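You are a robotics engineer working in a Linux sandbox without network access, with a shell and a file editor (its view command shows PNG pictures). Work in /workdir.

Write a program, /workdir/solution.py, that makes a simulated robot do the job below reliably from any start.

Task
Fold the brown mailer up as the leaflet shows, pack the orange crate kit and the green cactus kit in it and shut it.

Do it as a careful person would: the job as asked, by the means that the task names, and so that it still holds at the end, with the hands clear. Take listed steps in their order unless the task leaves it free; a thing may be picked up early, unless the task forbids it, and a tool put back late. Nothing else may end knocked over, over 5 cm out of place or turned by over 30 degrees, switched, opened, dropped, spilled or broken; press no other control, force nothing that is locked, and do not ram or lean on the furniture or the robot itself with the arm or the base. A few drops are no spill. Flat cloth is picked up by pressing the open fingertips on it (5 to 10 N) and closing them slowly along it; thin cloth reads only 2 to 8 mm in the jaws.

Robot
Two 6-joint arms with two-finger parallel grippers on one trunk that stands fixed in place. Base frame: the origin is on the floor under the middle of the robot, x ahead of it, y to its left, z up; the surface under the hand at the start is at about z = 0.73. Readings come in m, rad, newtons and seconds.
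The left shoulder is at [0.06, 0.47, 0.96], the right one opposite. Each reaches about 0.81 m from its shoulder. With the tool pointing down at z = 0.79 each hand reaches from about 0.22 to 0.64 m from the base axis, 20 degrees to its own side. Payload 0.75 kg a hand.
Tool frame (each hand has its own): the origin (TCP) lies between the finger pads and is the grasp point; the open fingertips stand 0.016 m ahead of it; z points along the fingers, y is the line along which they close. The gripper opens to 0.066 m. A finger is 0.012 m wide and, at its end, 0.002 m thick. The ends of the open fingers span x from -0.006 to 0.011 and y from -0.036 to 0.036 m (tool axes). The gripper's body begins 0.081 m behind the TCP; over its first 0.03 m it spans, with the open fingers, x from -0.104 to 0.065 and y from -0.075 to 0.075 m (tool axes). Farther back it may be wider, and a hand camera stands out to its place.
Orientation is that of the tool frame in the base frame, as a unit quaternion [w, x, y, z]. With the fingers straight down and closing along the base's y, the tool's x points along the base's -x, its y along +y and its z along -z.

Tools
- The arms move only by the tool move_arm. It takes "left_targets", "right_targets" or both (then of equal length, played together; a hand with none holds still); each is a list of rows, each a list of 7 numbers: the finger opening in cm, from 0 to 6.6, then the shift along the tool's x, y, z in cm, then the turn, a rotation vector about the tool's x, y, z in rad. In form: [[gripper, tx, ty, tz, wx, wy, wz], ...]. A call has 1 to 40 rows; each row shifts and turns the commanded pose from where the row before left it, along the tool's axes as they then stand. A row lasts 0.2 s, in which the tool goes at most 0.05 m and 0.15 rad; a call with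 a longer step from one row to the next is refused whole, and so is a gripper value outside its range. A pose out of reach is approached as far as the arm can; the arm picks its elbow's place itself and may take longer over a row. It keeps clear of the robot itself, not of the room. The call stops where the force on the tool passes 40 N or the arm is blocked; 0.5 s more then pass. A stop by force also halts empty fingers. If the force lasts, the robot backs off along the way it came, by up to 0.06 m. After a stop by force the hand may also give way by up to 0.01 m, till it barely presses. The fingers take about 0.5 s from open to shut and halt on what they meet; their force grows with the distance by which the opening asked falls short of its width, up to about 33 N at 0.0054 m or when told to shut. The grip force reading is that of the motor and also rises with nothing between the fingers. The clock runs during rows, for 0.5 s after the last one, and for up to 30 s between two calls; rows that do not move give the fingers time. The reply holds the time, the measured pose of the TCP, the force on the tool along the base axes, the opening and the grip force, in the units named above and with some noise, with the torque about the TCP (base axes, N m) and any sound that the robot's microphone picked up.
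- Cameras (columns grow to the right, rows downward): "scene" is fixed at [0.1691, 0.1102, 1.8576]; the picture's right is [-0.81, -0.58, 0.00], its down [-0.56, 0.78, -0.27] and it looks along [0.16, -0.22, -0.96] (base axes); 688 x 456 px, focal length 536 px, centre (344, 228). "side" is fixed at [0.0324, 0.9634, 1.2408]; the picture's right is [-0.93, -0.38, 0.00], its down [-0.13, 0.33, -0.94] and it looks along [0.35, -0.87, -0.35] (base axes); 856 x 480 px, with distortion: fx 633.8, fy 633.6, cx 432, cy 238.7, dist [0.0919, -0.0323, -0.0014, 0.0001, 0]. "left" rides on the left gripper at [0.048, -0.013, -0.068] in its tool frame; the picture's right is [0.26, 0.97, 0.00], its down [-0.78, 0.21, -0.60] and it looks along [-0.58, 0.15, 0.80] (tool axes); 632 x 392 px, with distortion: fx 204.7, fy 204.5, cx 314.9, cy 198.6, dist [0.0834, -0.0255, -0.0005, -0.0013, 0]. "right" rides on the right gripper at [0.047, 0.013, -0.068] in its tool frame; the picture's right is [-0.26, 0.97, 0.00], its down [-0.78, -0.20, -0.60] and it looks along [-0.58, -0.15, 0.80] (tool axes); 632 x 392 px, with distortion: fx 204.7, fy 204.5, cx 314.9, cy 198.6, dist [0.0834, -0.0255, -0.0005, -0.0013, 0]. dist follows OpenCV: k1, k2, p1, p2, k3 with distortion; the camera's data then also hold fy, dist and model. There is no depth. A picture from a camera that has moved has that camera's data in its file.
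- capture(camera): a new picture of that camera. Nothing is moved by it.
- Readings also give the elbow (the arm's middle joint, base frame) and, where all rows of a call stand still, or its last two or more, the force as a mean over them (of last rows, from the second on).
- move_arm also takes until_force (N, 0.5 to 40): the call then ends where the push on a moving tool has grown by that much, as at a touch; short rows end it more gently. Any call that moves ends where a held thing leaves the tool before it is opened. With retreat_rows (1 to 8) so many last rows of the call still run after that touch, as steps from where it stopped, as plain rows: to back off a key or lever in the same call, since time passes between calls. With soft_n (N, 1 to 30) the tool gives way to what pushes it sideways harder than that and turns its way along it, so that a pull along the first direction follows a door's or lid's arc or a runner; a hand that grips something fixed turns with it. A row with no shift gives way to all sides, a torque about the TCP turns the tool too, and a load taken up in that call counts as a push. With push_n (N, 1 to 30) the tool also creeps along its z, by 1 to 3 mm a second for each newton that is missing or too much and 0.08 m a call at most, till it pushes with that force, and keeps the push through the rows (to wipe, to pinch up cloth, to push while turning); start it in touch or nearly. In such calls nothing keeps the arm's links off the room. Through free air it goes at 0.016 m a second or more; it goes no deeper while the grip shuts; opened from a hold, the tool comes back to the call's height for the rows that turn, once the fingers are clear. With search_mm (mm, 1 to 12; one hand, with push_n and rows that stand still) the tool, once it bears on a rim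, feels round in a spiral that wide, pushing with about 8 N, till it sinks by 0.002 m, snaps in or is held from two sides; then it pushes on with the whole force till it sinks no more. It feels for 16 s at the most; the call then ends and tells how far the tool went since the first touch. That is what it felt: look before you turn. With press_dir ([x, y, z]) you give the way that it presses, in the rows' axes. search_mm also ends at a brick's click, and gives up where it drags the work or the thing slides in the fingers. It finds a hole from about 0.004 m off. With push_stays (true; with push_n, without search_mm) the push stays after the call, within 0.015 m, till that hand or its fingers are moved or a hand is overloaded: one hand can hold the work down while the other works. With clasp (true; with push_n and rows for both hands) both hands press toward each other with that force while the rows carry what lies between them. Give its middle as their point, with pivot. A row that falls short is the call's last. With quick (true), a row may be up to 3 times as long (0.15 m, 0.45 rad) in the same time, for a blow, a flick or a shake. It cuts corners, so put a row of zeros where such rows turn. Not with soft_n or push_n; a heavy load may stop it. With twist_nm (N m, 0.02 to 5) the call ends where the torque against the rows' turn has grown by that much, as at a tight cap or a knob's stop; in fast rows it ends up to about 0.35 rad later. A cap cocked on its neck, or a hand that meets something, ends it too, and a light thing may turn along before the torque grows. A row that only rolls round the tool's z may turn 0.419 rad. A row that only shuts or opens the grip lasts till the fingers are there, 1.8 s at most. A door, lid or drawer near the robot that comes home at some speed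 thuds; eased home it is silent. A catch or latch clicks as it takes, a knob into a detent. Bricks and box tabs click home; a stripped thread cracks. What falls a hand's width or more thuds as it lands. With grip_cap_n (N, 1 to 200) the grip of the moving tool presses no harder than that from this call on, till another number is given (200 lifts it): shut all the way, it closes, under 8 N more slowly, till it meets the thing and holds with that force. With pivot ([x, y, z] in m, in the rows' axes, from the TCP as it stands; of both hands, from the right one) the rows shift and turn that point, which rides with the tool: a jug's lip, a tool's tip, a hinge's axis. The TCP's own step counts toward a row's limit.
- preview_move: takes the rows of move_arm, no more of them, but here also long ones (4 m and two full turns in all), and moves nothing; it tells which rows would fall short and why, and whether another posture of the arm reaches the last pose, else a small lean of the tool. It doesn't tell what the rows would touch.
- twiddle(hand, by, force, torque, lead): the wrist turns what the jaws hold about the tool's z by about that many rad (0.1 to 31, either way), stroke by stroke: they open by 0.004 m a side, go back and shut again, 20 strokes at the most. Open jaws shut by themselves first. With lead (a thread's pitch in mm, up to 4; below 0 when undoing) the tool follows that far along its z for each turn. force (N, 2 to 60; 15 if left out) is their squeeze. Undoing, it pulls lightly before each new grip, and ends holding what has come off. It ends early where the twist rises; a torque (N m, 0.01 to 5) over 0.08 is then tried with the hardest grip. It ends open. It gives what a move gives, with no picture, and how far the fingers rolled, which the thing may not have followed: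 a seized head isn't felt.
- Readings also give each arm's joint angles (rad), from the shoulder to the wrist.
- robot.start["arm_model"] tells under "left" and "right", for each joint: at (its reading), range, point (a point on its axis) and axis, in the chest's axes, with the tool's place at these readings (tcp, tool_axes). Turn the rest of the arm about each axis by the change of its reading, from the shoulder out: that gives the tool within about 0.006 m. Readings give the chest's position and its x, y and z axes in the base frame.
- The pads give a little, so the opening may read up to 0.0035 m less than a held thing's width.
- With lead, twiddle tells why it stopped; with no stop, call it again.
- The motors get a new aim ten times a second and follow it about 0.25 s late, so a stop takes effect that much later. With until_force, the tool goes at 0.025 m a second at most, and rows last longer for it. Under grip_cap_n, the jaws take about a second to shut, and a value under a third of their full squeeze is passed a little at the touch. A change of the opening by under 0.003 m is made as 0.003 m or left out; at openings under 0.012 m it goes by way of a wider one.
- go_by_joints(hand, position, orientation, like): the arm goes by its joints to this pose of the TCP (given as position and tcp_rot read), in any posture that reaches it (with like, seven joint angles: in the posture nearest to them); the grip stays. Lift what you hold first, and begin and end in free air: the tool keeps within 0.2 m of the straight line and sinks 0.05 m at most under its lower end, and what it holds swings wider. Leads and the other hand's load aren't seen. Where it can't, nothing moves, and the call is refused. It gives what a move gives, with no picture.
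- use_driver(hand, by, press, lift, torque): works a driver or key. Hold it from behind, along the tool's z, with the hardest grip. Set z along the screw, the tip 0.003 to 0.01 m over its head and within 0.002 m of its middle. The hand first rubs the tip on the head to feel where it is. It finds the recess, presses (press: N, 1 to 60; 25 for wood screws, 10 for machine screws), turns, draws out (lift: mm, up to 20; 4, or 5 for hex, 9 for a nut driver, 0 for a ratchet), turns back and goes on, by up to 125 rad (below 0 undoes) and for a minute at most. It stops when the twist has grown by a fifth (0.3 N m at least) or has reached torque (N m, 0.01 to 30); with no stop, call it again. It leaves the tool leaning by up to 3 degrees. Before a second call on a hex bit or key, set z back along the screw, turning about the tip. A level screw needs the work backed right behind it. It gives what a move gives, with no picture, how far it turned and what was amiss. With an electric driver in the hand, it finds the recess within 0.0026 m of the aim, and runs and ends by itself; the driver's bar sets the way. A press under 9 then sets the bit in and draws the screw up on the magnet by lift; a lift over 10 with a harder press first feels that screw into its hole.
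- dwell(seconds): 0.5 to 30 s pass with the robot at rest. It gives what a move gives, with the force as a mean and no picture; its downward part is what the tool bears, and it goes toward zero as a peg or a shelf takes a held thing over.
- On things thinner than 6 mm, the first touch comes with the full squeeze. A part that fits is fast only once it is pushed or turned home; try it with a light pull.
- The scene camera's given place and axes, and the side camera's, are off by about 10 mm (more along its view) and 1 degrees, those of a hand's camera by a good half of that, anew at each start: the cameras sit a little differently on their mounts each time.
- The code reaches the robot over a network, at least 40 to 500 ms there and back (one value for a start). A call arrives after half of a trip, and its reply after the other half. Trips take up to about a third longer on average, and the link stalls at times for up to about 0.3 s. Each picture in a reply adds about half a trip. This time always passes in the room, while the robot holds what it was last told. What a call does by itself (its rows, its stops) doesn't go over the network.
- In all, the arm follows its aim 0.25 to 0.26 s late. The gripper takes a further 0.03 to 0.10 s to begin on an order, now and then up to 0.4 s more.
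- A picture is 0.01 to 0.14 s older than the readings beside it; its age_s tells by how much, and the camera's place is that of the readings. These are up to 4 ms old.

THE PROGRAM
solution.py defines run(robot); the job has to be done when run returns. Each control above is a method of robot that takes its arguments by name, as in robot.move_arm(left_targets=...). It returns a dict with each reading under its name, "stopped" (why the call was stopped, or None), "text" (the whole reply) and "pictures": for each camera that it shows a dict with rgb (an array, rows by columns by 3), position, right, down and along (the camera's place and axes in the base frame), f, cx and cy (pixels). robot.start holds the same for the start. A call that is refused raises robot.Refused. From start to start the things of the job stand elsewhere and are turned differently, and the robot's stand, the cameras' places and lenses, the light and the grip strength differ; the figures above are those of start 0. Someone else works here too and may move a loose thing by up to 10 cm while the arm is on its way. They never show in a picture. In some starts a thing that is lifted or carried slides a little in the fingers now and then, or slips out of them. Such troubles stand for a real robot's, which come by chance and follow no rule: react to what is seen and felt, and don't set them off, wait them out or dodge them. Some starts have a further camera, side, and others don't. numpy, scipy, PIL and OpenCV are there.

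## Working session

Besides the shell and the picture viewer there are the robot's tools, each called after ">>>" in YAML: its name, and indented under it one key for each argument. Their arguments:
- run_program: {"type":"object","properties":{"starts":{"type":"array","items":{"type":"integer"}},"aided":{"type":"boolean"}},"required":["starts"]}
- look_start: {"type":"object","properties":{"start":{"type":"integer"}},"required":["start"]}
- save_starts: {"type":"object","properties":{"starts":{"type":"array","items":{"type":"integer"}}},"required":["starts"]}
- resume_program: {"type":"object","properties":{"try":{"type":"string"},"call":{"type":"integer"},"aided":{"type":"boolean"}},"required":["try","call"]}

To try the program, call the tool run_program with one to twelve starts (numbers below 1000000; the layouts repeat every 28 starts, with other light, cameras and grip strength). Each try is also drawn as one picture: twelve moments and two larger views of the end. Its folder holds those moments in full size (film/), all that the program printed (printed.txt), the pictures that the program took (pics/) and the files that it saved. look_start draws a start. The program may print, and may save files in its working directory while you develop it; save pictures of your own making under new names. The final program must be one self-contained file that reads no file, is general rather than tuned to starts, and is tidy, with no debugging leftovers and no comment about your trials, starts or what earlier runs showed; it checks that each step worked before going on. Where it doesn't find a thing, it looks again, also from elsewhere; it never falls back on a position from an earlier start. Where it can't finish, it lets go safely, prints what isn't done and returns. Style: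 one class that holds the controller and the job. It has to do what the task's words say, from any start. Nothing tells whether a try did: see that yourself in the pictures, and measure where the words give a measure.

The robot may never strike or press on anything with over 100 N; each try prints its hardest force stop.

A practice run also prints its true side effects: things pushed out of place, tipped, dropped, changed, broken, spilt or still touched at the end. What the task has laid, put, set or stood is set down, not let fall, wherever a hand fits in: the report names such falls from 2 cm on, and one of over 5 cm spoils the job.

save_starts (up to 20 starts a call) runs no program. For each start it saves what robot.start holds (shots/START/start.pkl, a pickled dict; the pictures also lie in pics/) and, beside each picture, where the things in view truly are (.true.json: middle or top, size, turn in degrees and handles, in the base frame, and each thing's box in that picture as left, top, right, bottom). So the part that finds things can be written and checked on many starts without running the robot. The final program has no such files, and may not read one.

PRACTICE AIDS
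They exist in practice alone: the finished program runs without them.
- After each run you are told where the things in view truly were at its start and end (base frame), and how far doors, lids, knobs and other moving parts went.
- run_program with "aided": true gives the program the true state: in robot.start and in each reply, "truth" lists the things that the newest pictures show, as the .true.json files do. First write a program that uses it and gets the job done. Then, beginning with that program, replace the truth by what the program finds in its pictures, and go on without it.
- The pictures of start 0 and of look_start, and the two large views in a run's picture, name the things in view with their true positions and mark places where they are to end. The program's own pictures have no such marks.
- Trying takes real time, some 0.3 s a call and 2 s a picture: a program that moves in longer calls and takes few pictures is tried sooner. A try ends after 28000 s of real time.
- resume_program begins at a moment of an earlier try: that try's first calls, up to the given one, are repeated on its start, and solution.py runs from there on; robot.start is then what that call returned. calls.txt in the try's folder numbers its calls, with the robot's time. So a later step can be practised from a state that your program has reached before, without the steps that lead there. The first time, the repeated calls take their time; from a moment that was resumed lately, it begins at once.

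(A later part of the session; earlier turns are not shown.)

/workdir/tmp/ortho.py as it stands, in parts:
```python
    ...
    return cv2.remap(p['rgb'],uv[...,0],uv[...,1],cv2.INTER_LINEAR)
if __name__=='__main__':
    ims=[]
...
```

>>> run_program:
  starts: [6]
  aided: true

```text
start 6: the program ran to its end; ended at 22 s after 28 calls; force stops 0; side effects: none; picture: runs/003_start6/film.png
truly, at the start (base frame, m): brown mailer middle [0.299, 0.006, 0.731], turned -82.0 degrees; orange crate kit middle [0.54, 0.188, 0.738], turned 99.0 degrees; brown mailer inside top [0.303, 0.007, 0.733], turned -82.0 degrees; green cactus kit middle [0.645, 0.242, 0.739], turned -36.0 degrees; pink-potted cactus middle [0.48, 0.365, 0.753], turned -81.0 degrees; brown mailer right outer wall middle [0.317, -0.112, 0.731], turned to -0.0 degrees (shut 90.0, open 0.0); brown mailer right back ear middle [0.401, -0.089, 0.731], turned to 0.0 degrees (shut 90.0, open 0.0); brown mailer right wall top middle [0.322, -0.147, 0.731], turned to 0.0 degrees (shut 90.0, open 0.0); red-potted cactus middle [0.48, 0.425, 0.745], turned -90.0 degrees; brown mailer back wall middle [0.386, 0.02, 0.731], turned to -0.0 degrees (shut 90.0, open 0.0); brown mailer right inner wall middle [0.327, -0.181, 0.731], turned to 0.0 degrees (shut 90.0, open 0.0); blue-potted cactus middle [0.54, 0.365, 0.745], turned -63.0 degrees; brown mailer right front ear middle [0.23, -0.115, 0.731], turned to -0.0 degrees (shut 90.0, open 0.0); brown mailer right lid wing middle [0.487, -0.067, 0.731], turned to 0.0 degrees (shut 90.0, open 0.0); yellow-potted cactus middle [0.54, 0.425, 0.747], turned -72.0 degrees; brown mailer front wall middle [0.212, -0.006, 0.731], turned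 to 0.0 degrees (shut 90.0, open 0.0)
truly, at the end (base frame, m): brown mailer middle [0.299, 0.006, 0.731], turned -82.0 degrees; orange crate kit middle [0.54, 0.188, 0.738], turned 99.0 degrees; brown mailer inside top [0.303, 0.007, 0.733], turned -82.0 degrees; green cactus kit middle [0.645, 0.242, 0.739], turned -36.0 degrees; brown mailer right outer wall middle [0.317, -0.112, 0.731], turned to -0.0 degrees (shut 90.0, open 0.0); brown mailer right back ear middle [0.401, -0.089, 0.731], turned to 0.0 degrees (shut 90.0, open 0.0); brown mailer right wall top middle [0.322, -0.147, 0.731], turned to 0.0 degrees (shut 90.0, open 0.0); brown mailer back wall middle [0.386, 0.02, 0.731], turned to -0.0 degrees (shut 90.0, open 0.0); brown mailer right inner wall middle [0.327, -0.181, 0.731], turned to 0.0 degrees (shut 90.0, open 0.0); brown mailer right front ear middle [0.23, -0.115, 0.731], turned to -0.0 degrees (shut 90.0, open 0.0); brown mailer right lid wing middle [0.487, -0.067, 0.731], turned to 0.0 degrees (shut 90.0, open 0.0); brown mailer front wall middle [0.212, -0.006, 0.731], turned to 0.0 degrees (shut 90.0, open 0.0); brown mailer lid middle [0.472, 0.032, 0.731], turned to -0.0 degrees (shut 90.0, open 0.0); brown mailer left back ear middle [0.369, 0.128, 0.731], turned to 0.0 degrees (shut 90.0, open 0.0); brown mailer left outer wall middle [0.281, 0.125, 0.731], turned to -0.0 degrees (shut 90.0, open 0.0); pink-potted cactus middle [0.48, 0.365, 0.753], turned -81.0 degrees
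truly, parts that move: brown mailer right outer wall turns from 90 (shut) to 0 (open) degrees: -0 at the start, -0 to -0 on the way, -0 at the end; brown mailer right back ear turns from 90 (shut) to 0 (open) degrees: 0 at the start, 0 to 0 on the way, 0 at the end; brown mailer right wall top turns from 90 (shut) to 0 (open) degrees: 0 at the start, 0 to 0 on the way, 0 at the end; brown mailer back wall turns from 90 (shut) to 0 (open) degrees: -0 at the start, -0 to -0 on the way, -0 at the end; brown mailer right inner wall turns from 90 (shut) to 0 (open) degrees: 0 at the start, 0 to 0 on the way, 0 at the end; brown mailer right front ear turns from 90 (shut) to 0 (open) degrees: -0 at the start, -0 to -0 on the way, -0 at the end; brown mailer right lid wing turns from 90 (shut) to 0 (open) degrees: 0 at the start, 0 to 0 on the way, 0 at the end; brown mailer front wall turns from 90 (shut) to 0 (open) degrees: 0 at the start, 0 to 0 on the way, 0 at the end
], 'pivot': [0.355, 0.015, 0.731], 'now': -0.0, 'shut_open': [90.0, 0.0]}, {'name': 'brown mailer right inner wall', 'centre': [0.327, -0.181, 0.731], 'handles': [[0.33, -0.204, 0.731]], 'moves': 'turns', 'axis': [-0.99, -0.15, 0.0], 'pivot': [0.322, -0.15, 0.731], 'now': 0.0, 'shut_open': [90.0, 0.0]}, {'name': 'brown mailer right front ear', 'centre': [0.23, -0.115, 0.731], 'handles': [[0.236, -0.134, 0.731]], 'moves': 'turns', 'axis': [-0.99, -0.15, 0.0], 'pivot': [0.224, -0.091, 0.731], 'now': -0.0, 'shut_open': [90.0, 0.0]}, {'name': 'brown mailer right lid wing', 'centre': [0.487, -0.067, 0.731], 'handles': [[0.501, -0.088, 0.731]], 'moves': 'turns', 'axis': [-0.99, -0.15, 0.0], 'pivot': [0.481, -0.044, 0.731], 'now': 0.0, 'shut_open': [90.0, 0.0]}, {'name': 'brown mailer front wall', 'centre': [0.212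, -0.006, 0.731], 'moves': 'turns', 'axis': [-0.15, 0.99, 0.0], 'pivot': [0.243, -0.002, 0.731], 'now': 0.0, 'shut_open': [90.0, 0.0]}, {'name': 'brown mailer lid', 'centre': [0.472, 0.032, 0.731], 'moves': 'turns', 'axis': [0.15, -0.99, 0.0], 'pivot': [0.417, 0.024, 0.731], 'now': -0.0, 'shut_open': [90.0, 0.0]}, {'name': 'brown mailer left back ear', 'centre': [0.369, 0.128, 0.731], 'handles': [[0.362, 0.147, 0.731]], 'moves': 'turns', 'axis': [0.99, 0.15, 0.0], 'pivot': [0.374, 0.104, 0.731], 'now': 0.0, 'shut_open': [90.0, 0.0]}, {'name': 'brown mailer left outer wall', 'centre': [0.281, 0.125, 0.731], 'moves': 'turns', 'axis': [0.99, 0.15, 0.0], 'pivot': [0.286, 0.094, 0.731], 'now': -0.0, 'shut_open': [90.0, 0.0]}, {'name': 'pink-potted cactus', 'centre': [0.48, 0.365, 0.753], 'size': [0.02, 0.02, 0.046], 'yaw': -81.0, 'tilt': 0, 'foot_top_z': [0.73, 0.776]}], 'pictures': {}}
clock: 22.4
left_position: [0.3963, 0.3187, 0.9974]
left_tcp_rot: [-0.01, 0.001, 1.0, 0.006]
left_ft_force: [-0.5, 1.0, 0.3]
left_mean force: [-0.18, 0.3, -0.09]
left_moment: [0.0, -0.03, -0.02]
left_finger_gap: 0.066
left_grasp_force: 0.0
left_joint angles: [0.424, 0.065, 0.0, 1.702, -0.003, 1.398, 0.422]
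left_elbow: [0.1319, 0.437, 1.2551]
right_position: [0.3436, -0.0696, 0.8903]
right_tcp_rot: [-0.003, -0.004, 1.0, -0.004]
right_ft_force: [-1.3, -1.7, 2.3]
right_mean force: [-1.29, -2.17, 2.13]
right_moment: [0.01, 0.02, 0.02]
right_finger_gap: 0.0
right_grasp_force: 18.5
right_joint angles: [0.955, 0.552, 0.0, 1.339, 0.0, 1.262, 0.948]
right_elbow: [0.18, -0.3001, 1.1841]
chest position: [0.0002, -0.0, 0.96]
chest axes: [[1.0, 0.0, 0.0], [0.0, 1.0, 0.0], [0.0, 0.0, 1.0]]
```

```bash
cd /workdir; ls -R runs/003_start6 | head -50; cut -c1-420 runs/003_start6/printed.txt | grep -v -e chest -e elbow -e '^left' | head -90; head -5 runs/003_start6/calls.txt
```

```text
runs/003_start6:
calls.txt
film
film.png
pics
printed.txt
solution.py

runs/003_start6/film:
00_0s.png
01_0s.png
02_6s.png
03_6s.png
04_11s.png
05_11s.png
06_16s.png
07_16s.png
08_21s.png
09_21s.png
10_22s.png
11_22s.png

runs/003_start6/pics:
000_left.json
000_left.png
000_right.json
000_right.png
000_scene.json
000_scene.png
000_side.json
000_side.png
025_right.json
025_right.png
027_right.json
027_right.png
028_scene.json
028_scene.png
029_side.json
029_side.png
/workdir/runs/003_start6 3.13.15 (main, Aug  5 2026, 12:25:43) [GCC 15.3.0] ['.link', 'solution.py', 'printed.txt', 'pics'] True
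['Refused', '__class__', '__delattr__', '__dict__', '__dir__', '__doc__', '__eq__', '__firstlineno__', '__format__', '__ge__', '__getattr__', '__getattribute__', '__getstate__', '__gt__', '__hash__', '__init__', '__init_subclass__', '__le__', '__lt__', '__module__', '__ne__', '__new__', '__reduce__', '__reduce_ex__', '__repr__', '__setattr__', '__sizeof__', '__static_attributes__', '__str__', '__subclasshook__', '__w
clock: 1.0
right_position: [0.3451, -0.069, 1.0055]
right_tcp_rot: [-0.006, -0.003, 1.0, -0.009]
right_ft_force: [-2.9, -3.7, -2.6]
right_mean force: [-2.19, -3.3, -1.79]
right_moment: [0.09, -0.01, 0.0]
right_finger_gap: 0.066
right_grasp_force: 0.1
right_joint angles: [0.953, 0.503, 0.0, 1.033, 0.0, 1.628, 0.944]
right joints allow a turn about the tool's z of: [2.094, -4.014]
2.0 [0.3451, -0.0689, 1.0056] [-0.006, -0.003, 1.0, -0.009]
3.0 [0.3456, -0.0684, 0.9697] [-0.004, -0.003, 1.0, -0.006] [2.6, 3.2, 2.5]
3.9 [0.3442, -0.0701, 1.0037] [-0.008, -0.004, 1.0, -0.012] [-3.6, -6.8, -3.1]
4.9 [0.3442, -0.0701, 0.9651] [-0.007, -0.004, 1.0, -0.01] [6.0, 7.9, 1.3]
5.9 [0.344, -0.0707, 1.0] [-0.009, -0.004, 1.0, -0.013] [-4.2, -5.4, -3.7]
6.8 [0.345, -0.0691, 0.967] [-0.005, -0.004, 1.0, -0.008] [4.1, 4.6, 3.0]
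7.8 [0.3434, -0.0713, 0.9985] [-0.01, -0.004, 1.0, -0.015] [-1.9, -3.2, -4.3]
8.6 [0.3442, -0.0701, 1.003] [-0.008, -0.004, 1.0, -0.011] [-3.5, -9.2, -3.5]
9.4 [0.3446, -0.0696, 1.0053] [-0.007, -0.004, 1.0, -0.011] [-6.4, -9.1, -3.8]
10.2 [0.3451, -0.0687, 1.0084] [-0.005, -0.004, 1.0, -0.008] [-8.5, -12.2, -3.9]
11.0 [0.3457, -0.068, 1.0083] [-0.005, -0.004, 1.0, -0.009] [-7.4, -11.9, -3.5]
11.8 [0.3458, -0.0672, 1.0085] [-0.005, -0.003, 1.0, -0.009] [-8.1, -11.1, -3.5]
12.6 [0.3457, -0.0668, 1.0085] [-0.005, -0.004, 1.0, -0.009] [-8.2, -11.6, -4.0]
13.3 [0.346, -0.0662, 1.0084] [-0.005, -0.004, 1.0, -0.007] [-2.2, -3.5, 1.3]
14.1 [0.3461, -0.0661, 1.0084] [-0.004, -0.004, 1.0, -0.007] [-0.8, -2.5, 0.4]
14.9 [0.3461, -0.0661, 1.0083] [-0.004, -0.004, 1.0, -0.007] [0.7, -0.1, 1.2]
15.7 [0.346, -0.0661, 1.0082] [-0.004, -0.004, 1.0, -0.007] [0.5, -0.3, 1.2]
16.4 [0.3459, -0.0661, 1.0079] [-0.005, -0.004, 1.0, -0.008] [3.0, 5.6, 3.5]
17.2 [0.3456, -0.0667, 1.0049] [-0.006, -0.004, 1.0, -0.009] [4.5, 6.9, 3.3]
18.6 [0.3438, -0.0698, 0.8924] [-0.003, -0.004, 1.0, -0.004] [-0.2, 0.3, 2.7]
dict_keys(['stopped', 'text', 'taken', 'truth', 'pictures']) taken
clock: 20.5
right_position: [0.3437, -0.0695, 0.8907]
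right_tcp_rot: [-0.003, -0.004, 1.0, -0.004]
right_ft_force: [-1.0, -1.9, 1.0]
right_mean force: [-0.53, -1.36, 2.61]
right_moment: [0.0, -0.02, 0.05]
right_finger_gap: 0.0
right_grasp_force: 18.5
right_joint angles: [0.955, 0.552, 0.0, 1.339, 0.0, 1.262, 0.948]
right joints allow a turn about the tool's z of: [2.094, -4.014]
{'stopped': None, 'text': 'right hand would fall short: row 1 (row 1: the arm is stretched; short by 0.254 m and 0.0 rad; no clear posture reaches the last pose from here)', 'right hand would fall short': 'row 1 (row 1: the arm is stretched; short by 0.254 m and 0.0 rad; no clear posture reaches the last pose from here)', 'truth': [{'name': 'brown mailer', 'centre': [0.299, 0.006, 0.731], 'size': [0.176, 0.113, 0.003
clock: 22.4
right_position: [0.3436, -0.0696, 0.8903]
right_tcp_rot: [-0.003, -0.004, 1.0, -0.004]
right_ft_force: [-1.3, -1.7, 2.3]
right_mean force: [-1.29, -2.17, 2.13]
right_moment: [0.01, 0.02, 0.02]
right_finger_gap: 0.0
right_grasp_force: 18.5
right_joint angles: [0.955, 0.552, 0.0, 1.339, 0.0, 1.262, 0.948]
1 1.0 s move_arm
2 2.0 s move_arm
3 3.0 s move_arm
4 3.9 s move_arm
5 4.9 s move_arm
```

View /workdir/runs/003_start6/film.png

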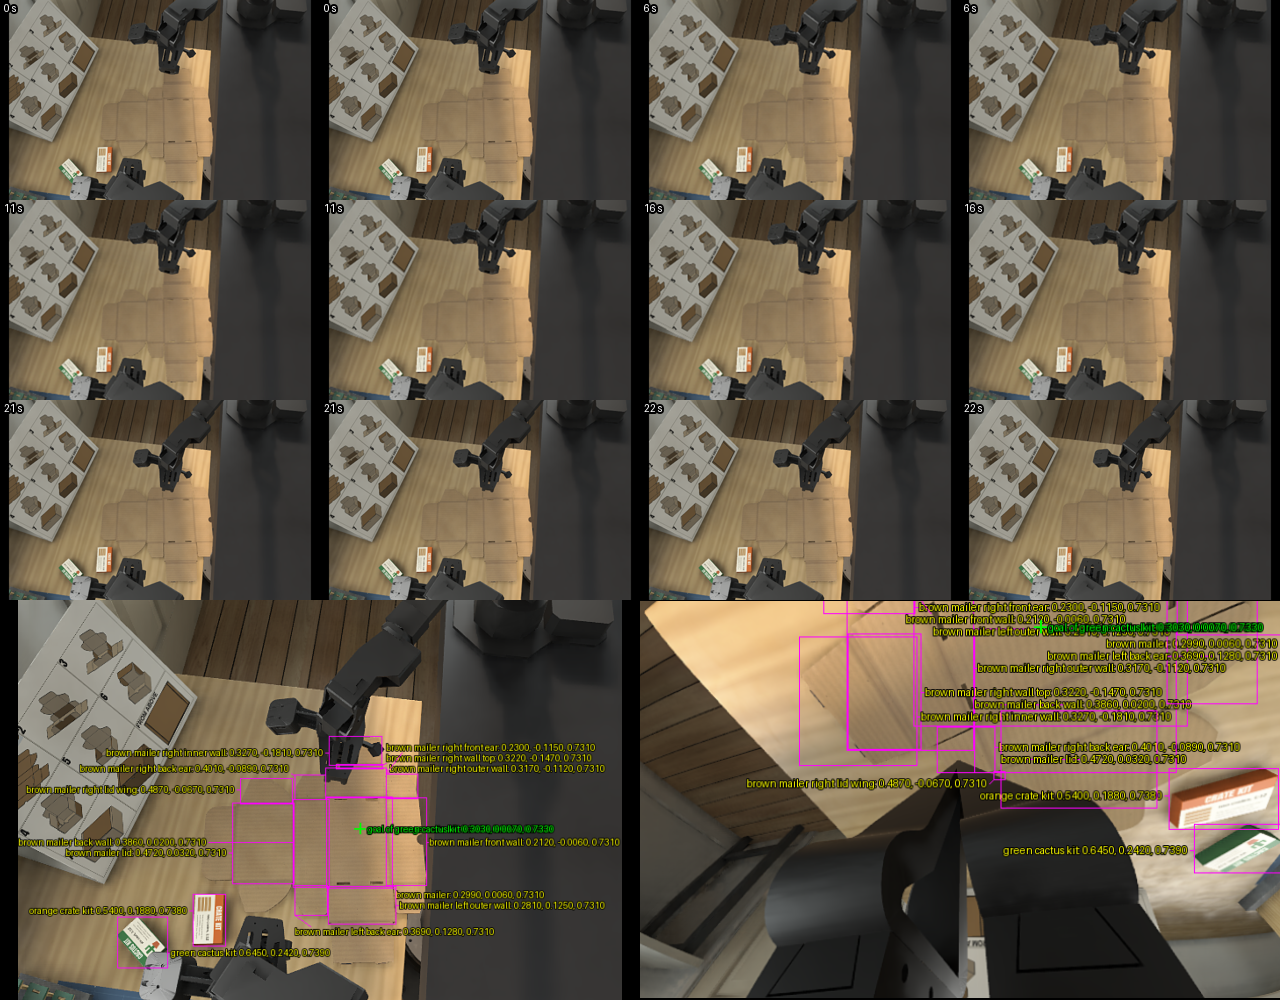

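```bash
cd /workdir; python3 -c "
import cv2,numpy as np
a=[cv2.imread(f'runs/003_start6/pics/{n}.png') for n in ('025_right','027_right')]
b=cv2.imread('runs/003_start6/pics/029_side.png')
b=cv2.resize(b,None,fx=1264/856,fy=1264/856)
cv2.imwrite('tmp/a.png',np.vstack([np.hstack(a),b]))
print(cv2.imread('runs/003_start6/film/10_22s.png').shape)
"; cat runs/003_start6/pics/027_right.json
```

```text
(400, 640, 3)
{"position": [0.2964, -0.0567, 0.9588], "right": [0.2484, 0.9686, -0.0097], "down": [0.7798, -0.194, 0.5953], "along": [0.5747, -0.1555, -0.8035], "f": 204.7, "cx": 314.9, "cy": 198.6, "fy": 204.5, "dist": [0.0834, -0.0255, -0.0005, -0.0013, 0], "model": "radial", "age_s": 0.025}
```

View /workdir/tmp/a.png

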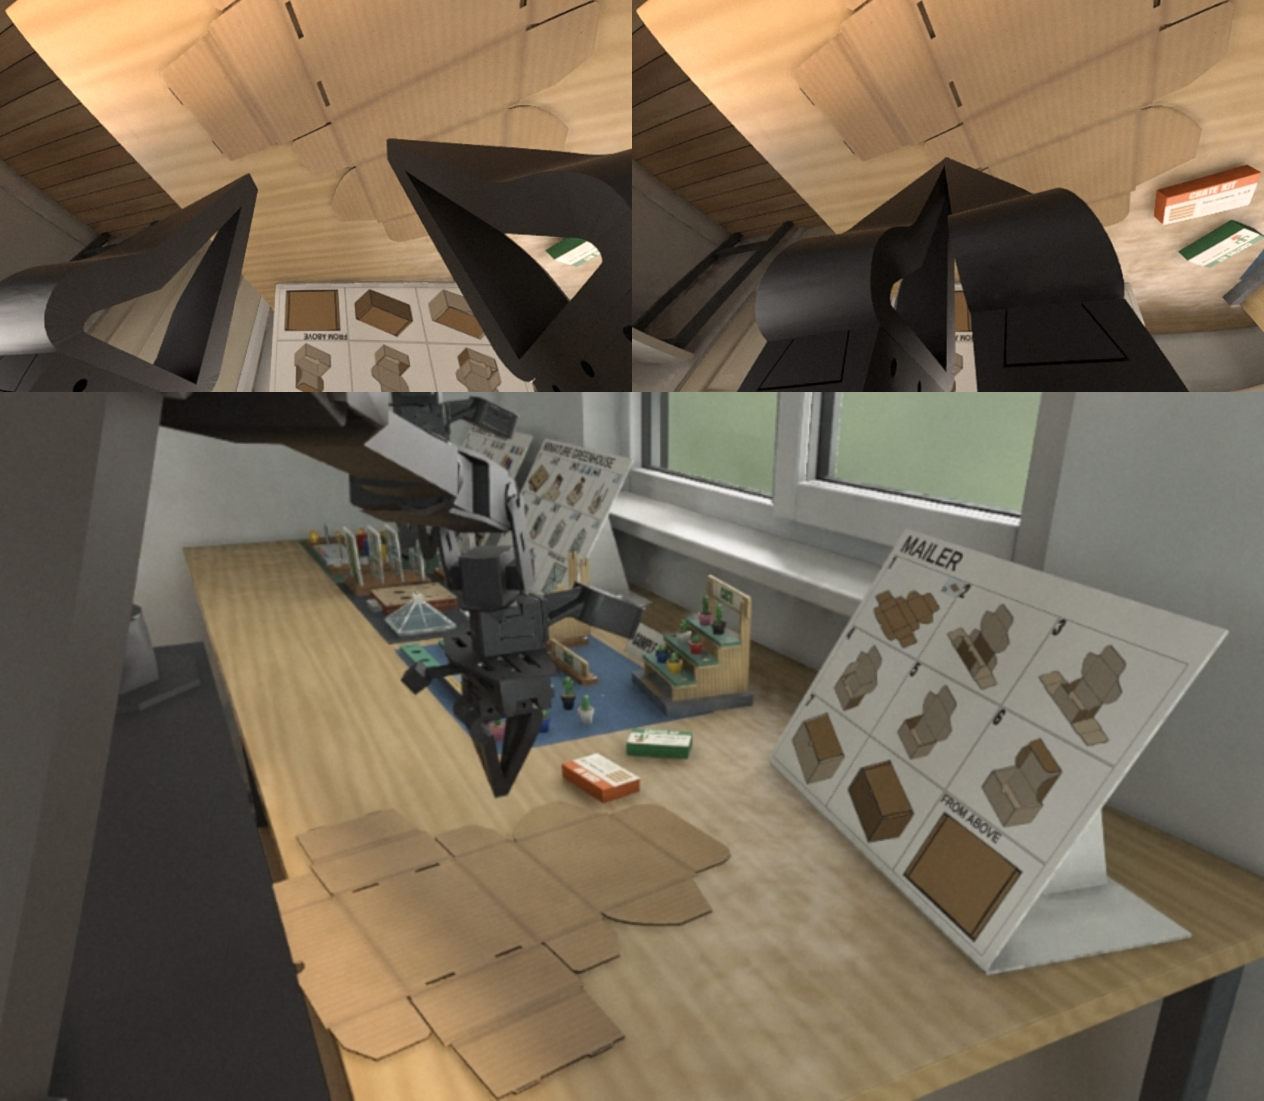

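```bash
cd /workdir; mkdir -p dev
cat > dev/lib.py <<'E'
import numpy as np, pickle, cv2, time
from scipy.spatial.transform import Rotation as Ro
np.set_printoptions(precision=4,suppress=True,linewidth=170)
rad=np.radians
def Rq(q): return Ro.from_quat([q[1],q[2],q[3],q[0]]).as_matrix()
def rot(v): return Ro.from_rotvec(v).as_matrix()
def log(R): return Ro.from_matrix(R).as_rotvec()
def Rx(a): return rot([rad(a),0,0])
def Ry(a): return rot([0,rad(a),0])
def Rz(a): return rot([0,0,rad(a)])
def pose(p,R=np.eye(3)):
    T=np.eye(4); T[:3,:3]=R; T[:3,3]=p; return T
inv=np.linalg.inv
DOWN=np.diag([-1.,1,-1])
def unit(v): v=np.array(v,float); return v/np.linalg.norm(v)
def axes(z,y=None,x=None):
    z=unit(z)
    if y is not None:
        x=unit(np.cross(y,z)); y=np.cross(z,x)
    else:
        y=unit(np.cross(z,x)); x=np.cross(y,z)
    return np.stack([x,y,z],1)
def interp(A,B,s):
    return pose(A[:3,3]*(1-s)+B[:3,3]*s, A[:3,:3]@rot(s*log(A[:3,:3].T@B[:3,:3])))
def project(p,P):
    d=np.asarray(P)-np.array(p['position'])
    z=d@np.array(p['along']); x=d@np.array(p['right'])/z; y=d@np.array(p['down'])/z
    if 'dist' in p:
        k1,k2,p1,p2,k3=p['dist']; r=x*x+y*y; s=1+k1*r+k2*r*r+k3*r**3
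        x,y=x*s+2*p1*x*y+p2*(r+2*x*x),y*s+p1*(r+2*y*y)+2*p2*x*y
    return np.stack([p['cx']+p['f']*x,p['cy']+p.get('fy',p['f'])*y],-1)
SH={'left':np.array([.06,.47,.96]),'right':np.array([.06,-.47,.96])}
L1,L2,L3=.3058,.3,.1998
def ik(h,T):
    """waist, shoulder, elbow, roll, pitch, roll2 (own sign convention) and wrist reach"""
    w=T[:3,3]-L3*T[:3,2]-SH[h]; a=np.arctan2(w[1],w[0]); r=np.hypot(w[0],w[1]); d=np.hypot(r,w[2])
    c=np.clip((d*d-L1*L1-L2*L2)/(2*L1*L2),-1,1); e=np.arccos(c)
    s=np.arctan2(r,w[2])-np.arctan2(L2*np.sin(e),L1+L2*np.cos(e))
    F=rot([0,0,a])@rot([0,s+e,0]); M=F.T@T[:3,:3]
    q5=np.arccos(np.clip(M[2,2],-1,1)); q4=np.arctan2(M[1,2],M[0,2]); q6=np.arctan2(M[2,1],-M[2,0])
    return np.array([a,s-.1974,e,q4,q5,q6]),d
class Dev:
    def __init__(s,robot,state=None):
        s.r=robot; s.last=robot.start; s.log=[]; s.truth={}; s.pics={}
        s.cmd={h:s.meas(h) for h in SH}; s.gap={h:s.last[h+'_finger_gap'] for h in SH}
        if state is not None: s.cmd,s.gap=state
        s.out=open('log.txt','w'); s.n=0
        s.note(robot.start,'start')
    def p(s,*a): print(*a,file=s.out,flush=True)
    def meas(s,h): return pose(s.last[h+'_position'],Rq(s.last[h+'_tcp_rot']))
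    def note(s,r,tag):
        if 'left_position' in r: s.last=r
        for t in r.get('truth',[]): s.truth[t['name'].replace('brown mailer ','')]=t
        s.seen={t['name'].replace('brown mailer ',''):t for t in r.get('truth',[])}
        s.log.append(dict(tag=tag,cmd={h:s.cmd[h].copy() for h in SH},gap=dict(s.gap),**{k:v for k,v in r.items() if k not in('pictures','text')}))
        if r.get('stopped'): s.p('   STOPPED',r['stopped'])
        for l in r.get('text','').split('\n'):
            if any(w in l for w in('sound','heard','short','click')): s.p('   TEXT',l)
    def save(s): pickle.dump((s.log,s.pics),open('log.pkl','wb'))
    def pic(s,cam,name=None):
        r=s.r.capture(camera=cam); s.note(r,'pic'); p=r['pictures'][cam]
        name=name or f'{len(s.pics):02d}'; name+='_'+cam
        s.pics[name]=dict(p,truth=r.get('truth'),meas={h:s.meas(h) for h in SH},last={k:v for k,v in s.last.items() if k not in('pictures','text','truth')})
        cv2.imwrite(f'p_{name}.png',p['rgb'][:,:,::-1]); return p
    def rows(s,h,Ts,gaps):
        out=[]
        for T,g in zip(Ts,gaps):
            D=inv(s.cmd[h])@T; out.append([float(np.clip(g*100,0,6.6)),*map(float,D[:3,3]*100),*map(float,log(D[:3,:3]))]); s.cmd[h]=T.copy(); s.gap[h]=g
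        return out
    def path(s,h,wps,v=.15,w=.6):
        Ts=[];gs=[];A=s.cmd[h];g0=s.gap[h]
        for wp in wps:
            B,g=wp if isinstance(wp,tuple) else (wp,g0)
            n=int(max(1,np.ceil(np.linalg.norm(B[:3,3]-A[:3,3])/(v*.2)-1e-6),np.ceil(np.linalg.norm(log(A[:3,:3].T@B[:3,:3]))/(w*.2)-1e-6)))
            for i in range(1,n+1): Ts.append(interp(A,B,i/n)); gs.append(g0+(g-g0)*i/n)
            A=B;g0=g
        return Ts,gs
    def go(s,left=None,right=None,v=.15,w=.6,wait=0,**kw):
        P={h:s.path(h,x if isinstance(x,list) else [x],v,w) for h,x in(('left',left),('right',right)) if x is not None}
        n=max(len(p[0]) for p in P.values())+wait
        for h,(Ts,gs) in P.items():
            gs+= [gs[-1]]*(n-len(Ts)); Ts+=[Ts[-1]]*(n-len(Ts))
        for i in range(0,n,40):
            r=s.r.move_arm(**{h+'_targets':s.rows(h,Ts[i:i+40],gs[i:i+40]) for h,(Ts,gs) in P.items()},**kw); s.n+=1; s.note(r,'move')
            if r['stopped']:
                for h in P: s.cmd[h]=s.meas(h)
                break
        return r
    def angles(s):
        return ' '.join(f"{''.join(w[0] for w in n.split()) if ' ' in n else n}={t['now']:.0f}" for n,t in sorted(s.seen.items()) if 'now' in t and abs(t['now'])>.5)
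    def mailer(s):
        t=s.truth['brown mailer']; return pose([*t['centre'][:2],.73],Rz(t['yaw']))
    def rep(s,h,tag=''):
        M=s.meas(h);C=s.cmd[h];m=s.truth.get('brown mailer',{})
        s.p(tag,h[0],'p',np.round(M[:3,3]*1000,1),'e',np.round((M[:3,3]-C[:3,3])*1000,1),'r',np.round(np.degrees(log(M[:3,:3]@C[:3,:3].T)),1),'F',s.last[h+'_ft_force'],'g',s.last[h+'_finger_gap'],'|',m.get('centre'),m.get('yaw'),m.get('tilt'),s.angles())
E
cat > solution.py <<'E'
import sys; sys.path.insert(0,'/workdir/dev')
from lib import *
def run(robot):
    d=Dev(robot)
    # look at each other's gripper
    TR=pose([.36,-.03,.93],DOWN)
    Rl=axes([0,-1,-.15],x=[0,0,-1])
    d.go(right=(TR,0.066),left=(pose([.40,.14,.90],axes([0,-1,-.8],x=[0,0,-1])),.066),wait=3)
    d.go(left=(pose([.38,.12,.93],axes([0,-1,-.6],x=[0,0,-1])),.066),wait=3)
    d.rep('left');d.rep('right')
    d.pic('left');d.pic('side')
    d.go(right=(TR,0.0),wait=3)
    d.pic('left')
    d.go(right=(pose([.36,-.03,.93],Rz(90)@DOWN),0.0),wait=3);d.rep('right')
    d.pic('left');d.pic('side')
    d.go(right=(pose([.36,-.03,.93],Rz(90)@DOWN),0.066),wait=3)
    d.pic('left');d.pic('side');d.pic('right')
    # press on the floor
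    d.go(left=(pose([.38,.3,1.0],DOWN),.066))
    d.go(right=(pose([.30,0,.78],DOWN),0.0),wait=3);d.rep('right')
    d.pic('right');d.pic('side')
    for z in np.arange(.76,.724,-.003):
        d.go(right=pose([.30,0,z],DOWN),wait=2);d.rep('right')
    d.pic('right');d.pic('side')
    for y in np.arange(0,-.05,-.006):
        d.go(right=pose([.30,y,z],DOWN),wait=2);d.rep('right')
    for x in np.arange(.3,.35,.006):
        d.go(right=pose([x,y,z],DOWN),wait=2);d.rep('right')
    for z in np.arange(z,.77,.004):
        d.go(right=pose([x,y,z],DOWN),wait=2);d.rep('right')
    d.save()
E
```

```text
(no output)
```

>>> run_program:
  starts: [6]
  aided: true

```text
start 6: the program ran to its end; ended at 74 s after 62 calls; force stops 0; side effects: none; picture: runs/004_start6/film.png
truly, at the start (base frame, m): brown mailer middle [0.299, 0.006, 0.731], turned -82.0 degrees; orange crate kit middle [0.54, 0.188, 0.738], turned 99.0 degrees; brown mailer inside top [0.303, 0.007, 0.733], turned -82.0 degrees; green cactus kit middle [0.645, 0.242, 0.739], turned -36.0 degrees; pink-potted cactus middle [0.48, 0.365, 0.753], turned -81.0 degrees; brown mailer right outer wall middle [0.317, -0.112, 0.731], turned to -0.0 degrees (shut 90.0, open 0.0); brown mailer right back ear middle [0.401, -0.089, 0.731], turned to 0.0 degrees (shut 90.0, open 0.0); brown mailer right wall top middle [0.322, -0.147, 0.731], turned to 0.0 degrees (shut 90.0, open 0.0); red-potted cactus middle [0.48, 0.425, 0.745], turned -90.0 degrees; brown mailer back wall middle [0.386, 0.02, 0.731], turned to -0.0 degrees (shut 90.0, open 0.0); brown mailer right inner wall middle [0.327, -0.181, 0.731], turned to 0.0 degrees (shut 90.0, open 0.0); blue-potted cactus middle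 [0.54, 0.365, 0.745], turned -63.0 degrees; brown mailer right front ear middle [0.23, -0.115, 0.731], turned to -0.0 degrees (shut 90.0, open 0.0); brown mailer right lid wing middle [0.487, -0.067, 0.731], turned to 0.0 degrees (shut 90.0, open 0.0); yellow-potted cactus middle [0.54, 0.425, 0.747], turned -72.0 degrees; brown mailer front wall middle [0.212, -0.006, 0.731], turned to 0.0 degrees (shut 90.0, open 0.0)
truly, at the end (base frame, m): brown mailer middle [0.337, -0.032, 0.731], turned -79.0 degrees; orange crate kit middle [0.54, 0.188, 0.738], turned 99.0 degrees; brown mailer inside top [0.341, -0.031, 0.733], turned -79.0 degrees; green cactus kit middle [0.645, 0.242, 0.739], turned -36.0 degrees; brown mailer back wall middle [0.423, -0.015, 0.731], turned to 0.0 degrees (shut 90.0, open 0.0); brown mailer front wall middle [0.251, -0.049, 0.732], turned to 0.2 degrees (shut 90.0, open 0.0); brown mailer right outer wall middle [0.36, -0.15, 0.732], turned to 0.0 degrees (shut 90.0, open 0.0); brown mailer right back ear middle [0.443, -0.123, 0.732], turned to 0.1 degrees (shut 90.0, open 0.0); brown mailer right front ear middle [0.273, -0.157, 0.732], turned to 0.2 degrees (shut 90.0, open 0.0); brown mailer right wall top middle [0.367, -0.184, 0.732], turned to -0.0 degrees (shut 90.0, open 0.0); brown mailer left outer wall middle [0.313, 0.086, 0.732], turned to 0.0 degrees (shut 90.0, open 0.0); brown mailer left back ear middle [0.4, 0.093, 0.732], turned to 0.1 degrees (shut 90.0, open 0.0); brown mailer left front ear middle [0.23, 0.059, 0.732], turned to 0.0 degrees (shut 90.0, open 0.0); brown mailer lid middle [0.508, 0.002, 0.731], turned to -0.0 degrees (shut 90.0, open 0.0); brown mailer right inner wall middle [0.374, -0.217,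 0.732], turned to -0.0 degrees (shut 90.0, open 0.0); brown mailer left wall top middle [0.307, 0.12, 0.732], turned to -0.0 degrees (shut 90.0, open 0.0)
truly, parts that move: brown mailer right outer wall turns from 90 (shut) to 0 (open) degrees: -0 at the start, -0 to 0.8 on the way, 0 at the end; brown mailer right back ear turns from 90 (shut) to 0 (open) degrees: 0 at the start, 0 to 0.1 on the way, 0.1 at the end; brown mailer right wall top turns from 90 (shut) to 0 (open) degrees: 0 at the start, 0 to 0 on the way, -0 at the end; brown mailer back wall turns from 90 (shut) to 0 (open) degrees: -0 at the start, -0 to -0 on the way, 0 at the end; brown mailer right inner wall turns from 90 (shut) to 0 (open) degrees: 0 at the start, 0 to 0 on the way, -0 at the end; brown mailer right front ear turns from 90 (shut) to 0 (open) degrees: -0 at the start, -0 to 0.2 on the way, 0.2 at the end; brown mailer right lid wing turns from 90 (shut) to 0 (open) degrees: 0 at the start, 0 to 0 on the way, 0 at the end; brown mailer front wall turns from 90 (shut) to 0 (open) degrees: 0 at the start, 0 to 0.2 on the way, 0.2 at the end
```

```bash
cd /workdir; cut -c1-150 runs/004_start6/log.txt; cat > dev/tile.py <<'E'
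import cv2,numpy as np,sys,glob,os
def tile(files,cols,out='/workdir/tmp/a.png',w=632,crop=None):
    ims=[]
    for f in files:
        im=cv2.imread(f) if isinstance(f,str) else f
        if crop is not None: im=im[crop[1]:crop[3],crop[0]:crop[2]]
        im=cv2.resize(im,(w,int(im.shape[0]*w/im.shape[1])),interpolation=cv2.INTER_AREA if w<im.shape[1] else cv2.INTER_CUBIC)
        if isinstance(f,str): cv2.putText(im,os.path.basename(f)[2:-4],(4,14),0,.5,(0,255,255),1)
        ims.append(im)
    H=max(i.shape[0] for i in ims); ims=[np.pad(i,((0,H-i.shape[0]),(0,0),(0,0))) for i in ims]
    while len(ims)%cols: ims.append(ims[0]*0)
    cv2.imwrite(out,np.vstack([np.hstack(ims[i:i+cols]) for i in range(0,len(ims),cols)]))
def lastrun(): return sorted(glob.glob('/workdir/runs/*'),key=lambda s:int(os.path.basename(s).split('_')[0]))[-1]
if __name__=='__main__':
    # tile.py run pattern[,pattern] cols width [crop]
    r=lastrun() if sys.argv[1]=='-' else glob.glob(f'/workdir/runs/{int(sys.argv[1]):03d}_*')[0]
    fs=[f for p in sys.argv[2].split(',') for f in sorted(glob.glob(f'{r}/p_{p}.png'),key=os.path.getmtime)]
    tile(fs,int(sys.argv[3]),w=int(sys.argv[4]),crop=list(map(int,sys.argv[5].split(','))) if len(sys.argv)>5 else None)
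E
python3 dev/tile.py - '*left' 2 632
```

```text
 l p [382.6 121.8 926.9] e [ 2.6  1.8 -3.1] r [0.5 0.3 0.4] F [8.1, -3.0, -2.4] g 0.066 | [0.299, 0.006, 0.731] -82.0 0 
 r p [358.  -31.1 932.9] e [-2.  -1.1  2.9] r [-0.1 -0.   0.3] F [-6.3, -9.9, 0.1] g 0.066 | [0.299, 0.006, 0.731] -82.0 0 
 r p [359.3 -30.  932. ] e [-0.7  0.   2. ] r [-0.1 -0.2 -0.4] F [-5.6, -8.9, -0.7] g 0.0 | [0.299, 0.006, 0.731] -82.0 0 
 r p [303.9   2.2 785.5] e [3.9 2.2 5.5] r [ 0.5 -0.5 -0. ] F [0.8, 0.9, 2.2] g 0.0 | [0.299, 0.006, 0.731] -82.0 0 
 r p [303.7   1.6 765.7] e [3.7 1.6 5.7] r [ 0.2 -0.3  0. ] F [-2.9, -6.6, 2.4] g 0.0 | [0.299, 0.006, 0.731] -82.0 0 
 r p [303.5   1.8 762.5] e [3.5 1.8 5.5] r [ 0.2 -0.3  0. ] F [-2.5, -7.1, 3.2] g 0.0 | [0.299, 0.006, 0.731] -82.0 0 
 r p [303.4   1.9 759.6] e [3.4 1.9 5.6] r [ 0.2 -0.3  0. ] F [-1.5, -4.6, 3.4] g 0.0 | [0.299, 0.006, 0.731] -82.0 0 
 r p [303.9   2.9 758.3] e [3.9 2.9 7.3] r [ 0.6 -0.6  0. ] F [1.2, -0.4, 2.9] g 0.0 | [0.299, 0.006, 0.731] -82.0 0 
 r p [303.9   2.9 755.6] e [3.9 2.9 7.6] r [ 0.6 -0.6  0. ] F [0.5, 0.7, 3.4] g 0.0 | [0.299, 0.006, 0.731] -82.0 0 
 r p [303.7   2.4 752.1] e [3.7 2.4 7.1] r [ 0.6 -0.5  0. ] F [0.0, -0.9, 4.3] g 0.0 | [0.299, 0.006, 0.731] -82.0 0 
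 r p [303.3   1.8 749.4] e [3.3 1.8 7.4] r [ 0.5 -0.3  0. ] F [-3.5, -8.5, 5.8] g 0.0 | [0.299, 0.006, 0.731] -82.0 0 
 r p [303.5   2.2 749.3] e [ 3.5  2.2 10.3] r [ 0.5 -0.3  0. ] F [-6.3, -12.5, 10.7] g 0.0 | [0.299, 0.007, 0.731] -82.0 0 
 r p [303.7   2.2 749.1] e [ 3.7  2.2 13.1] r [ 0.5 -0.3  0. ] F [-6.7, -12.1, 11.7] g 0.0 | [0.299, 0.007, 0.731] -82.0 0 
 r p [304.    2.7 749. ] e [ 4.   2.7 16. ] r [ 0.6 -0.5  0. ] F [-5.1, -10.9, 15.1] g 0.0 | [0.3, 0.007, 0.731] -82.0 0 
 r p [304.5   4.1 749.2] e [ 4.5  4.1 19.2] r [ 0.8 -0.6  0. ] F [-5.4, -10.3, 19.8] g 0.0 | [0.3, 0.009, 0.731] -82.0 0 
 r p [304.8   4.6 749.2] e [ 4.8  4.6 22.2] r [ 0.9 -0.7  0. ] F [-7.2, -13.8, 23.0] g 0.0 | [0.3, 0.009, 0.731] -82.0 0 
 r p [305.6   5.8 749.1] e [ 5.6  5.8 25.1] r [ 1.1 -0.8  0. ] F [-7.7, -14.2, 24.8] g 0.0 | [0.301, 0.011, 0.731] -82.0 0 
 r p [305.7   6.  749.1] e [ 5.7  6.  25.1] r [ 1.1 -0.8  0. ] F [-7.5, -14.3, 24.1] g 0.0 | [0.301, 0.011, 0.731] -82.0 0 
 r p [305.7   6.  749.2] e [ 5.7 12.  25.2] r [ 1.9 -1.1  0. ] F [-0.2, 0.5, 21.8] g 0.0 | [0.301, 0.011, 0.731] -82.0 0 
 r p [305.7   5.6 749.4] e [ 5.7 17.6 25.4] r [ 2.9 -1.6  0.1] F [2.7, 5.9, 18.4] g 0.0 | [0.301, 0.011, 0.731] -82.0 0 
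 r p [305.4   4.6 749.6] e [ 5.4 22.6 25.6] r [ 4.  -2.1  0.2] F [4.9, 13.1, 14.0] g 0.0 | [0.301, 0.011, 0.731] -82.0 0 
 r p [303.8   0.4 749.5] e [ 3.8 24.4 25.5] r [ 4.1 -2.1  0.3] F [3.7, 14.3, 13.9] g 0.0 | [0.3, 0.007, 0.731] -81.0 0 
 r p [302.5  -6.3 749.6] e [ 2.5 23.7 25.6] r [ 3.9 -1.8  0.6] F [2.9, 13.8, 14.1] g 0.0 | [0.298, 0.0, 0.731] -81.0 0 
 r p [301.6 -11.1 749.7] e [ 1.6 24.9 25.7] r [ 3.9 -1.8  0.7] F [3.4, 13.7, 13.9] g 0.0 | [0.298, -0.004, 0.731] -81.0 0 
 r p [300.6 -16.8 749.6] e [ 0.6 25.2 25.6] r [ 4.  -1.8  0.7] F [2.6, 13.6, 13.8] g 0.0 | [0.297, -0.01, 0.731] -81.0 0 row=1
 r p [300.1 -21.2 749.7] e [ 0.1 26.8 25.7] r [ 4.2 -1.9  0.8] F [3.5, 13.2, 15.0] g 0.0 | [0.296, -0.014, 0.731] -81.0 0 row=1
 r p [300.1 -21.3 749.7] e [ 0.1 26.7 25.7] r [ 4.2 -1.9  0.8] F [2.0, 12.3, 15.3] g 0.0 | [0.296, -0.014, 0.731] -81.0 0 row=1
 r p [300.5 -22.1 749.5] e [-5.5 25.9 25.5] r [ 3.9 -1.6  1.1] F [-6.2, 0.8, 16.9] g 0.0 | [0.296, -0.015, 0.731] -81.0 0 row=1
 r p [300.7 -21.9 749.4] e [-11.3  26.1  25.4] r [ 3.7 -1.3  1.6] F [-8.0, 0.1, 19.9] g 0.0 | [0.296, -0.015, 0.731] -81.0 0 row=1
 r p [300.9 -21.7 749.3] e [-17.1  26.3  25.3] r [ 3.1 -0.8  2.1] F [-10.4, -3.6, 20.3] g 0.0 | [0.296, -0.015, 0.731] -81.0 0 row=1
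 r p [304.5 -21.9 749.2] e [-19.5  26.1  25.2] r [ 2.7 -0.6  2.3] F [-11.8, -6.2, 22.1] g 0.0 | [0.3, -0.015, 0.731] -81.0 0 row=1
 r p [312.5 -21.9 749.1] e [-17.5  26.1  25.1] r [ 2.7 -0.6  2.2] F [-12.6, -5.1, 22.4] g 0.0 | [0.308, -0.015, 0.731] -80.0 0 row=1
 r p [319.6 -22.5 749.4] e [-16.4  25.5  25.4] r [ 2.6 -0.6  2.1] F [-12.2, -6.6, 21.7] g 0.0 | [0.314, -0.016, 0.731] -80.0 0 row=1
 r p [325.3 -22.6 749.3] e [-16.7  25.4  25.3] r [ 2.5 -0.6  2.1] F [-11.6, -6.4, 22.8] g 0.0 | [0.32, -0.016, 0.731] -80.0 0 row=1
 r p [330.8 -22.6 749.2] e [-17.2  25.4  25.2] r [ 2.5 -0.6  2.1] F [-13.1, -6.8, 22.3] g 0.0 | [0.325, -0.016, 0.731] -79.0 0 row=1
 r p [330.9 -22.6 749.2] e [-17.1  25.4  25.2] r [ 2.5 -0.6  2.1] F [-12.6, -5.8, 22.3] g 0.0 | [0.325, -0.016, 0.731] -79.0 0 row=1
 r p [330.9 -22.6 749.3] e [-17.1  25.4  21.3] r [ 2.5 -0.6  2.1] F [-9.2, 0.5, 18.0] g 0.0 | [0.325, -0.016, 0.731] -79.0 0 row=1
 r p [331.8 -23.2 749.4] e [-16.2  24.8  17.4] r [ 2.5 -0.6  1.9] F [-6.1, 1.9, 12.5] g 0.0 | [0.326, -0.016, 0.731] -79.0 0 
 r p [336.8 -28.3 749.4] e [-11.2  19.7  13.4] r [ 1.9 -0.5  1.5] F [-1.3, 7.0, 8.6] g 0.0 | [0.331, -0.021, 0.731] -79.0 0 
 r p [339.5 -32.8 749.6] e [-8.5 15.2  9.6] r [ 1.5 -0.3  1.1] F [-0.2, 6.1, 5.3] g 0.0 | [0.334, -0.025, 0.731] -79.0 0 
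 r p [340.9 -35.8 749.4] e [-7.1 12.2  5.4] r [ 1.3 -0.2  0.9] F [3.3, 10.1, 2.0] g 0.0 | [0.335, -0.028, 0.731] -79.0 0 
 r p [343.  -40.1 749.2] e [-5.   7.9  1.2] r [ 0.6 -0.1  0.6] F [1.4, 6.5, 2.4] g 0.0 | [0.337, -0.031, 0.731] -79.0 0 
 r p [348.2 -46.3 749.5] e [ 0.2  1.7 -2.5] r [ 0.   0.2 -0.1] F [2.9, 4.4, -2.2] g 0.0 | [0.337, -0.032, 0.731] -79.0 0 
 r p [347.3 -47.7 749.5] e [-0.7  0.3 -6.5] r [-0.3  0.3 -0.1] F [3.8, 6.3, -4.2] g 0.0 | [0.337, -0.032, 0.731] -79.0 0 
 r p [346.8 -48.5 751.2] e [-1.2 -0.5 -8.8] r [-0.6  0.6 -0.1] F [4.4, 9.1, -5.3] g 0.0 | [0.337, -0.032, 0.731] -79.0 0 
 r p [347.2 -48.  755.4] e [-0.8  0.  -8.6] r [-0.6  0.5 -0.1] F [5.4, 9.2, -5.2] g 0.0 | [0.337, -0.032, 0.731] -79.0 0 
 r p [347.2 -48.2 760.2] e [-0.8 -0.2 -7.8] r [-0.6  0.5 -0.1] F [5.5, 9.9, -5.5] g 0.0 | [0.337, -0.032, 0.731] -79.0 0 
```

View /workdir/tmp/a.png

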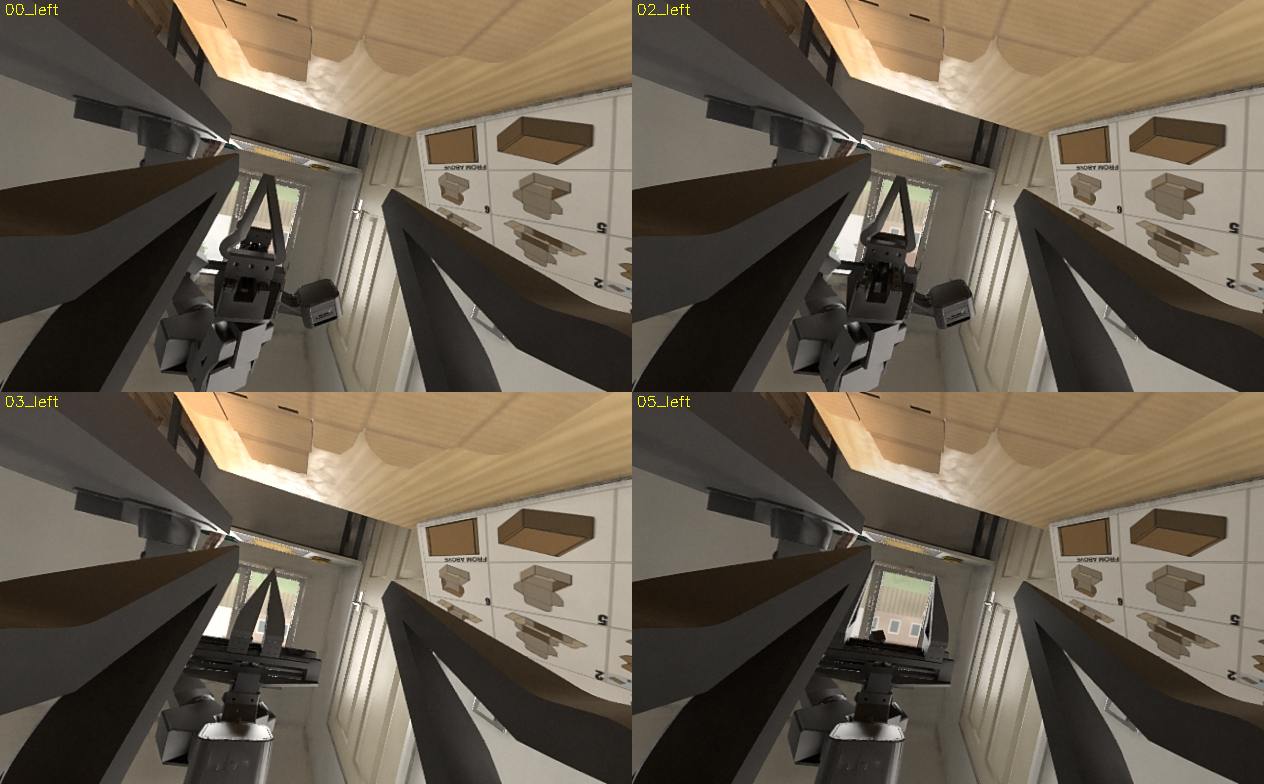

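```bash
cd /workdir; cat > tmp/g.py <<'E'
import sys; sys.path.insert(0,'/workdir/dev')
from lib import *
L,P=pickle.load(open('runs/004_start6/log.pkl','rb'))
def rect(p,T,plane,off=0,res=.0004):
    a,z=np.meshgrid(np.arange(-.14,.10,res),np.arange(-.2,.03,res))
    Q=np.stack([a,a*0+off,z],-1) if plane=='x' else np.stack([a*0+off,a+.02,z],-1)
    uv=project(p,Q@T[:3,:3].T+T[:3,3]).astype(np.float32)-.5
    im=cv2.remap(p['rgb'],uv[...,0],uv[...,1],cv2.INTER_CUBIC)[:,:,::-1]
    im=(255*(im/255.)**.55).astype(np.uint8).copy()
    for v in np.arange(-.14,.1,.02):
        c=int((v+.14)/res); im[::6,c]=(0,255,255); cv2.putText(im,str(round(v*1000+(20 if plane=='y' else 0))),(c,12),0,.35,(0,0,255))
    for v in np.arange(-.2,.03,.02):
        c=int((v+.2)/res); im[c,::6]=(0,255,255); cv2.putText(im,str(round(v*1000)),(0,c),0,.35,(0,0,255))
    return im
a=rect(P['02_left'],P['02_left']['meas']['right'],'x',0.005)
b=rect(P['03_left'],P['03_left']['meas']['right'],'y',0)
c=rect(P['01_side'],P['01_side']['meas']['right'],'x',-0.035)
d=rect(P['06_side'],P['06_side']['meas']['right'],'y',0)
cv2.imwrite('tmp/a.png',np.vstack([np.hstack([a,b]),np.hstack([c,d])]))
print(P['01_side']['position'])
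E
python3 tmp/g.py
```

```text
[ 0.147  -0.6953  1.192 ]
```

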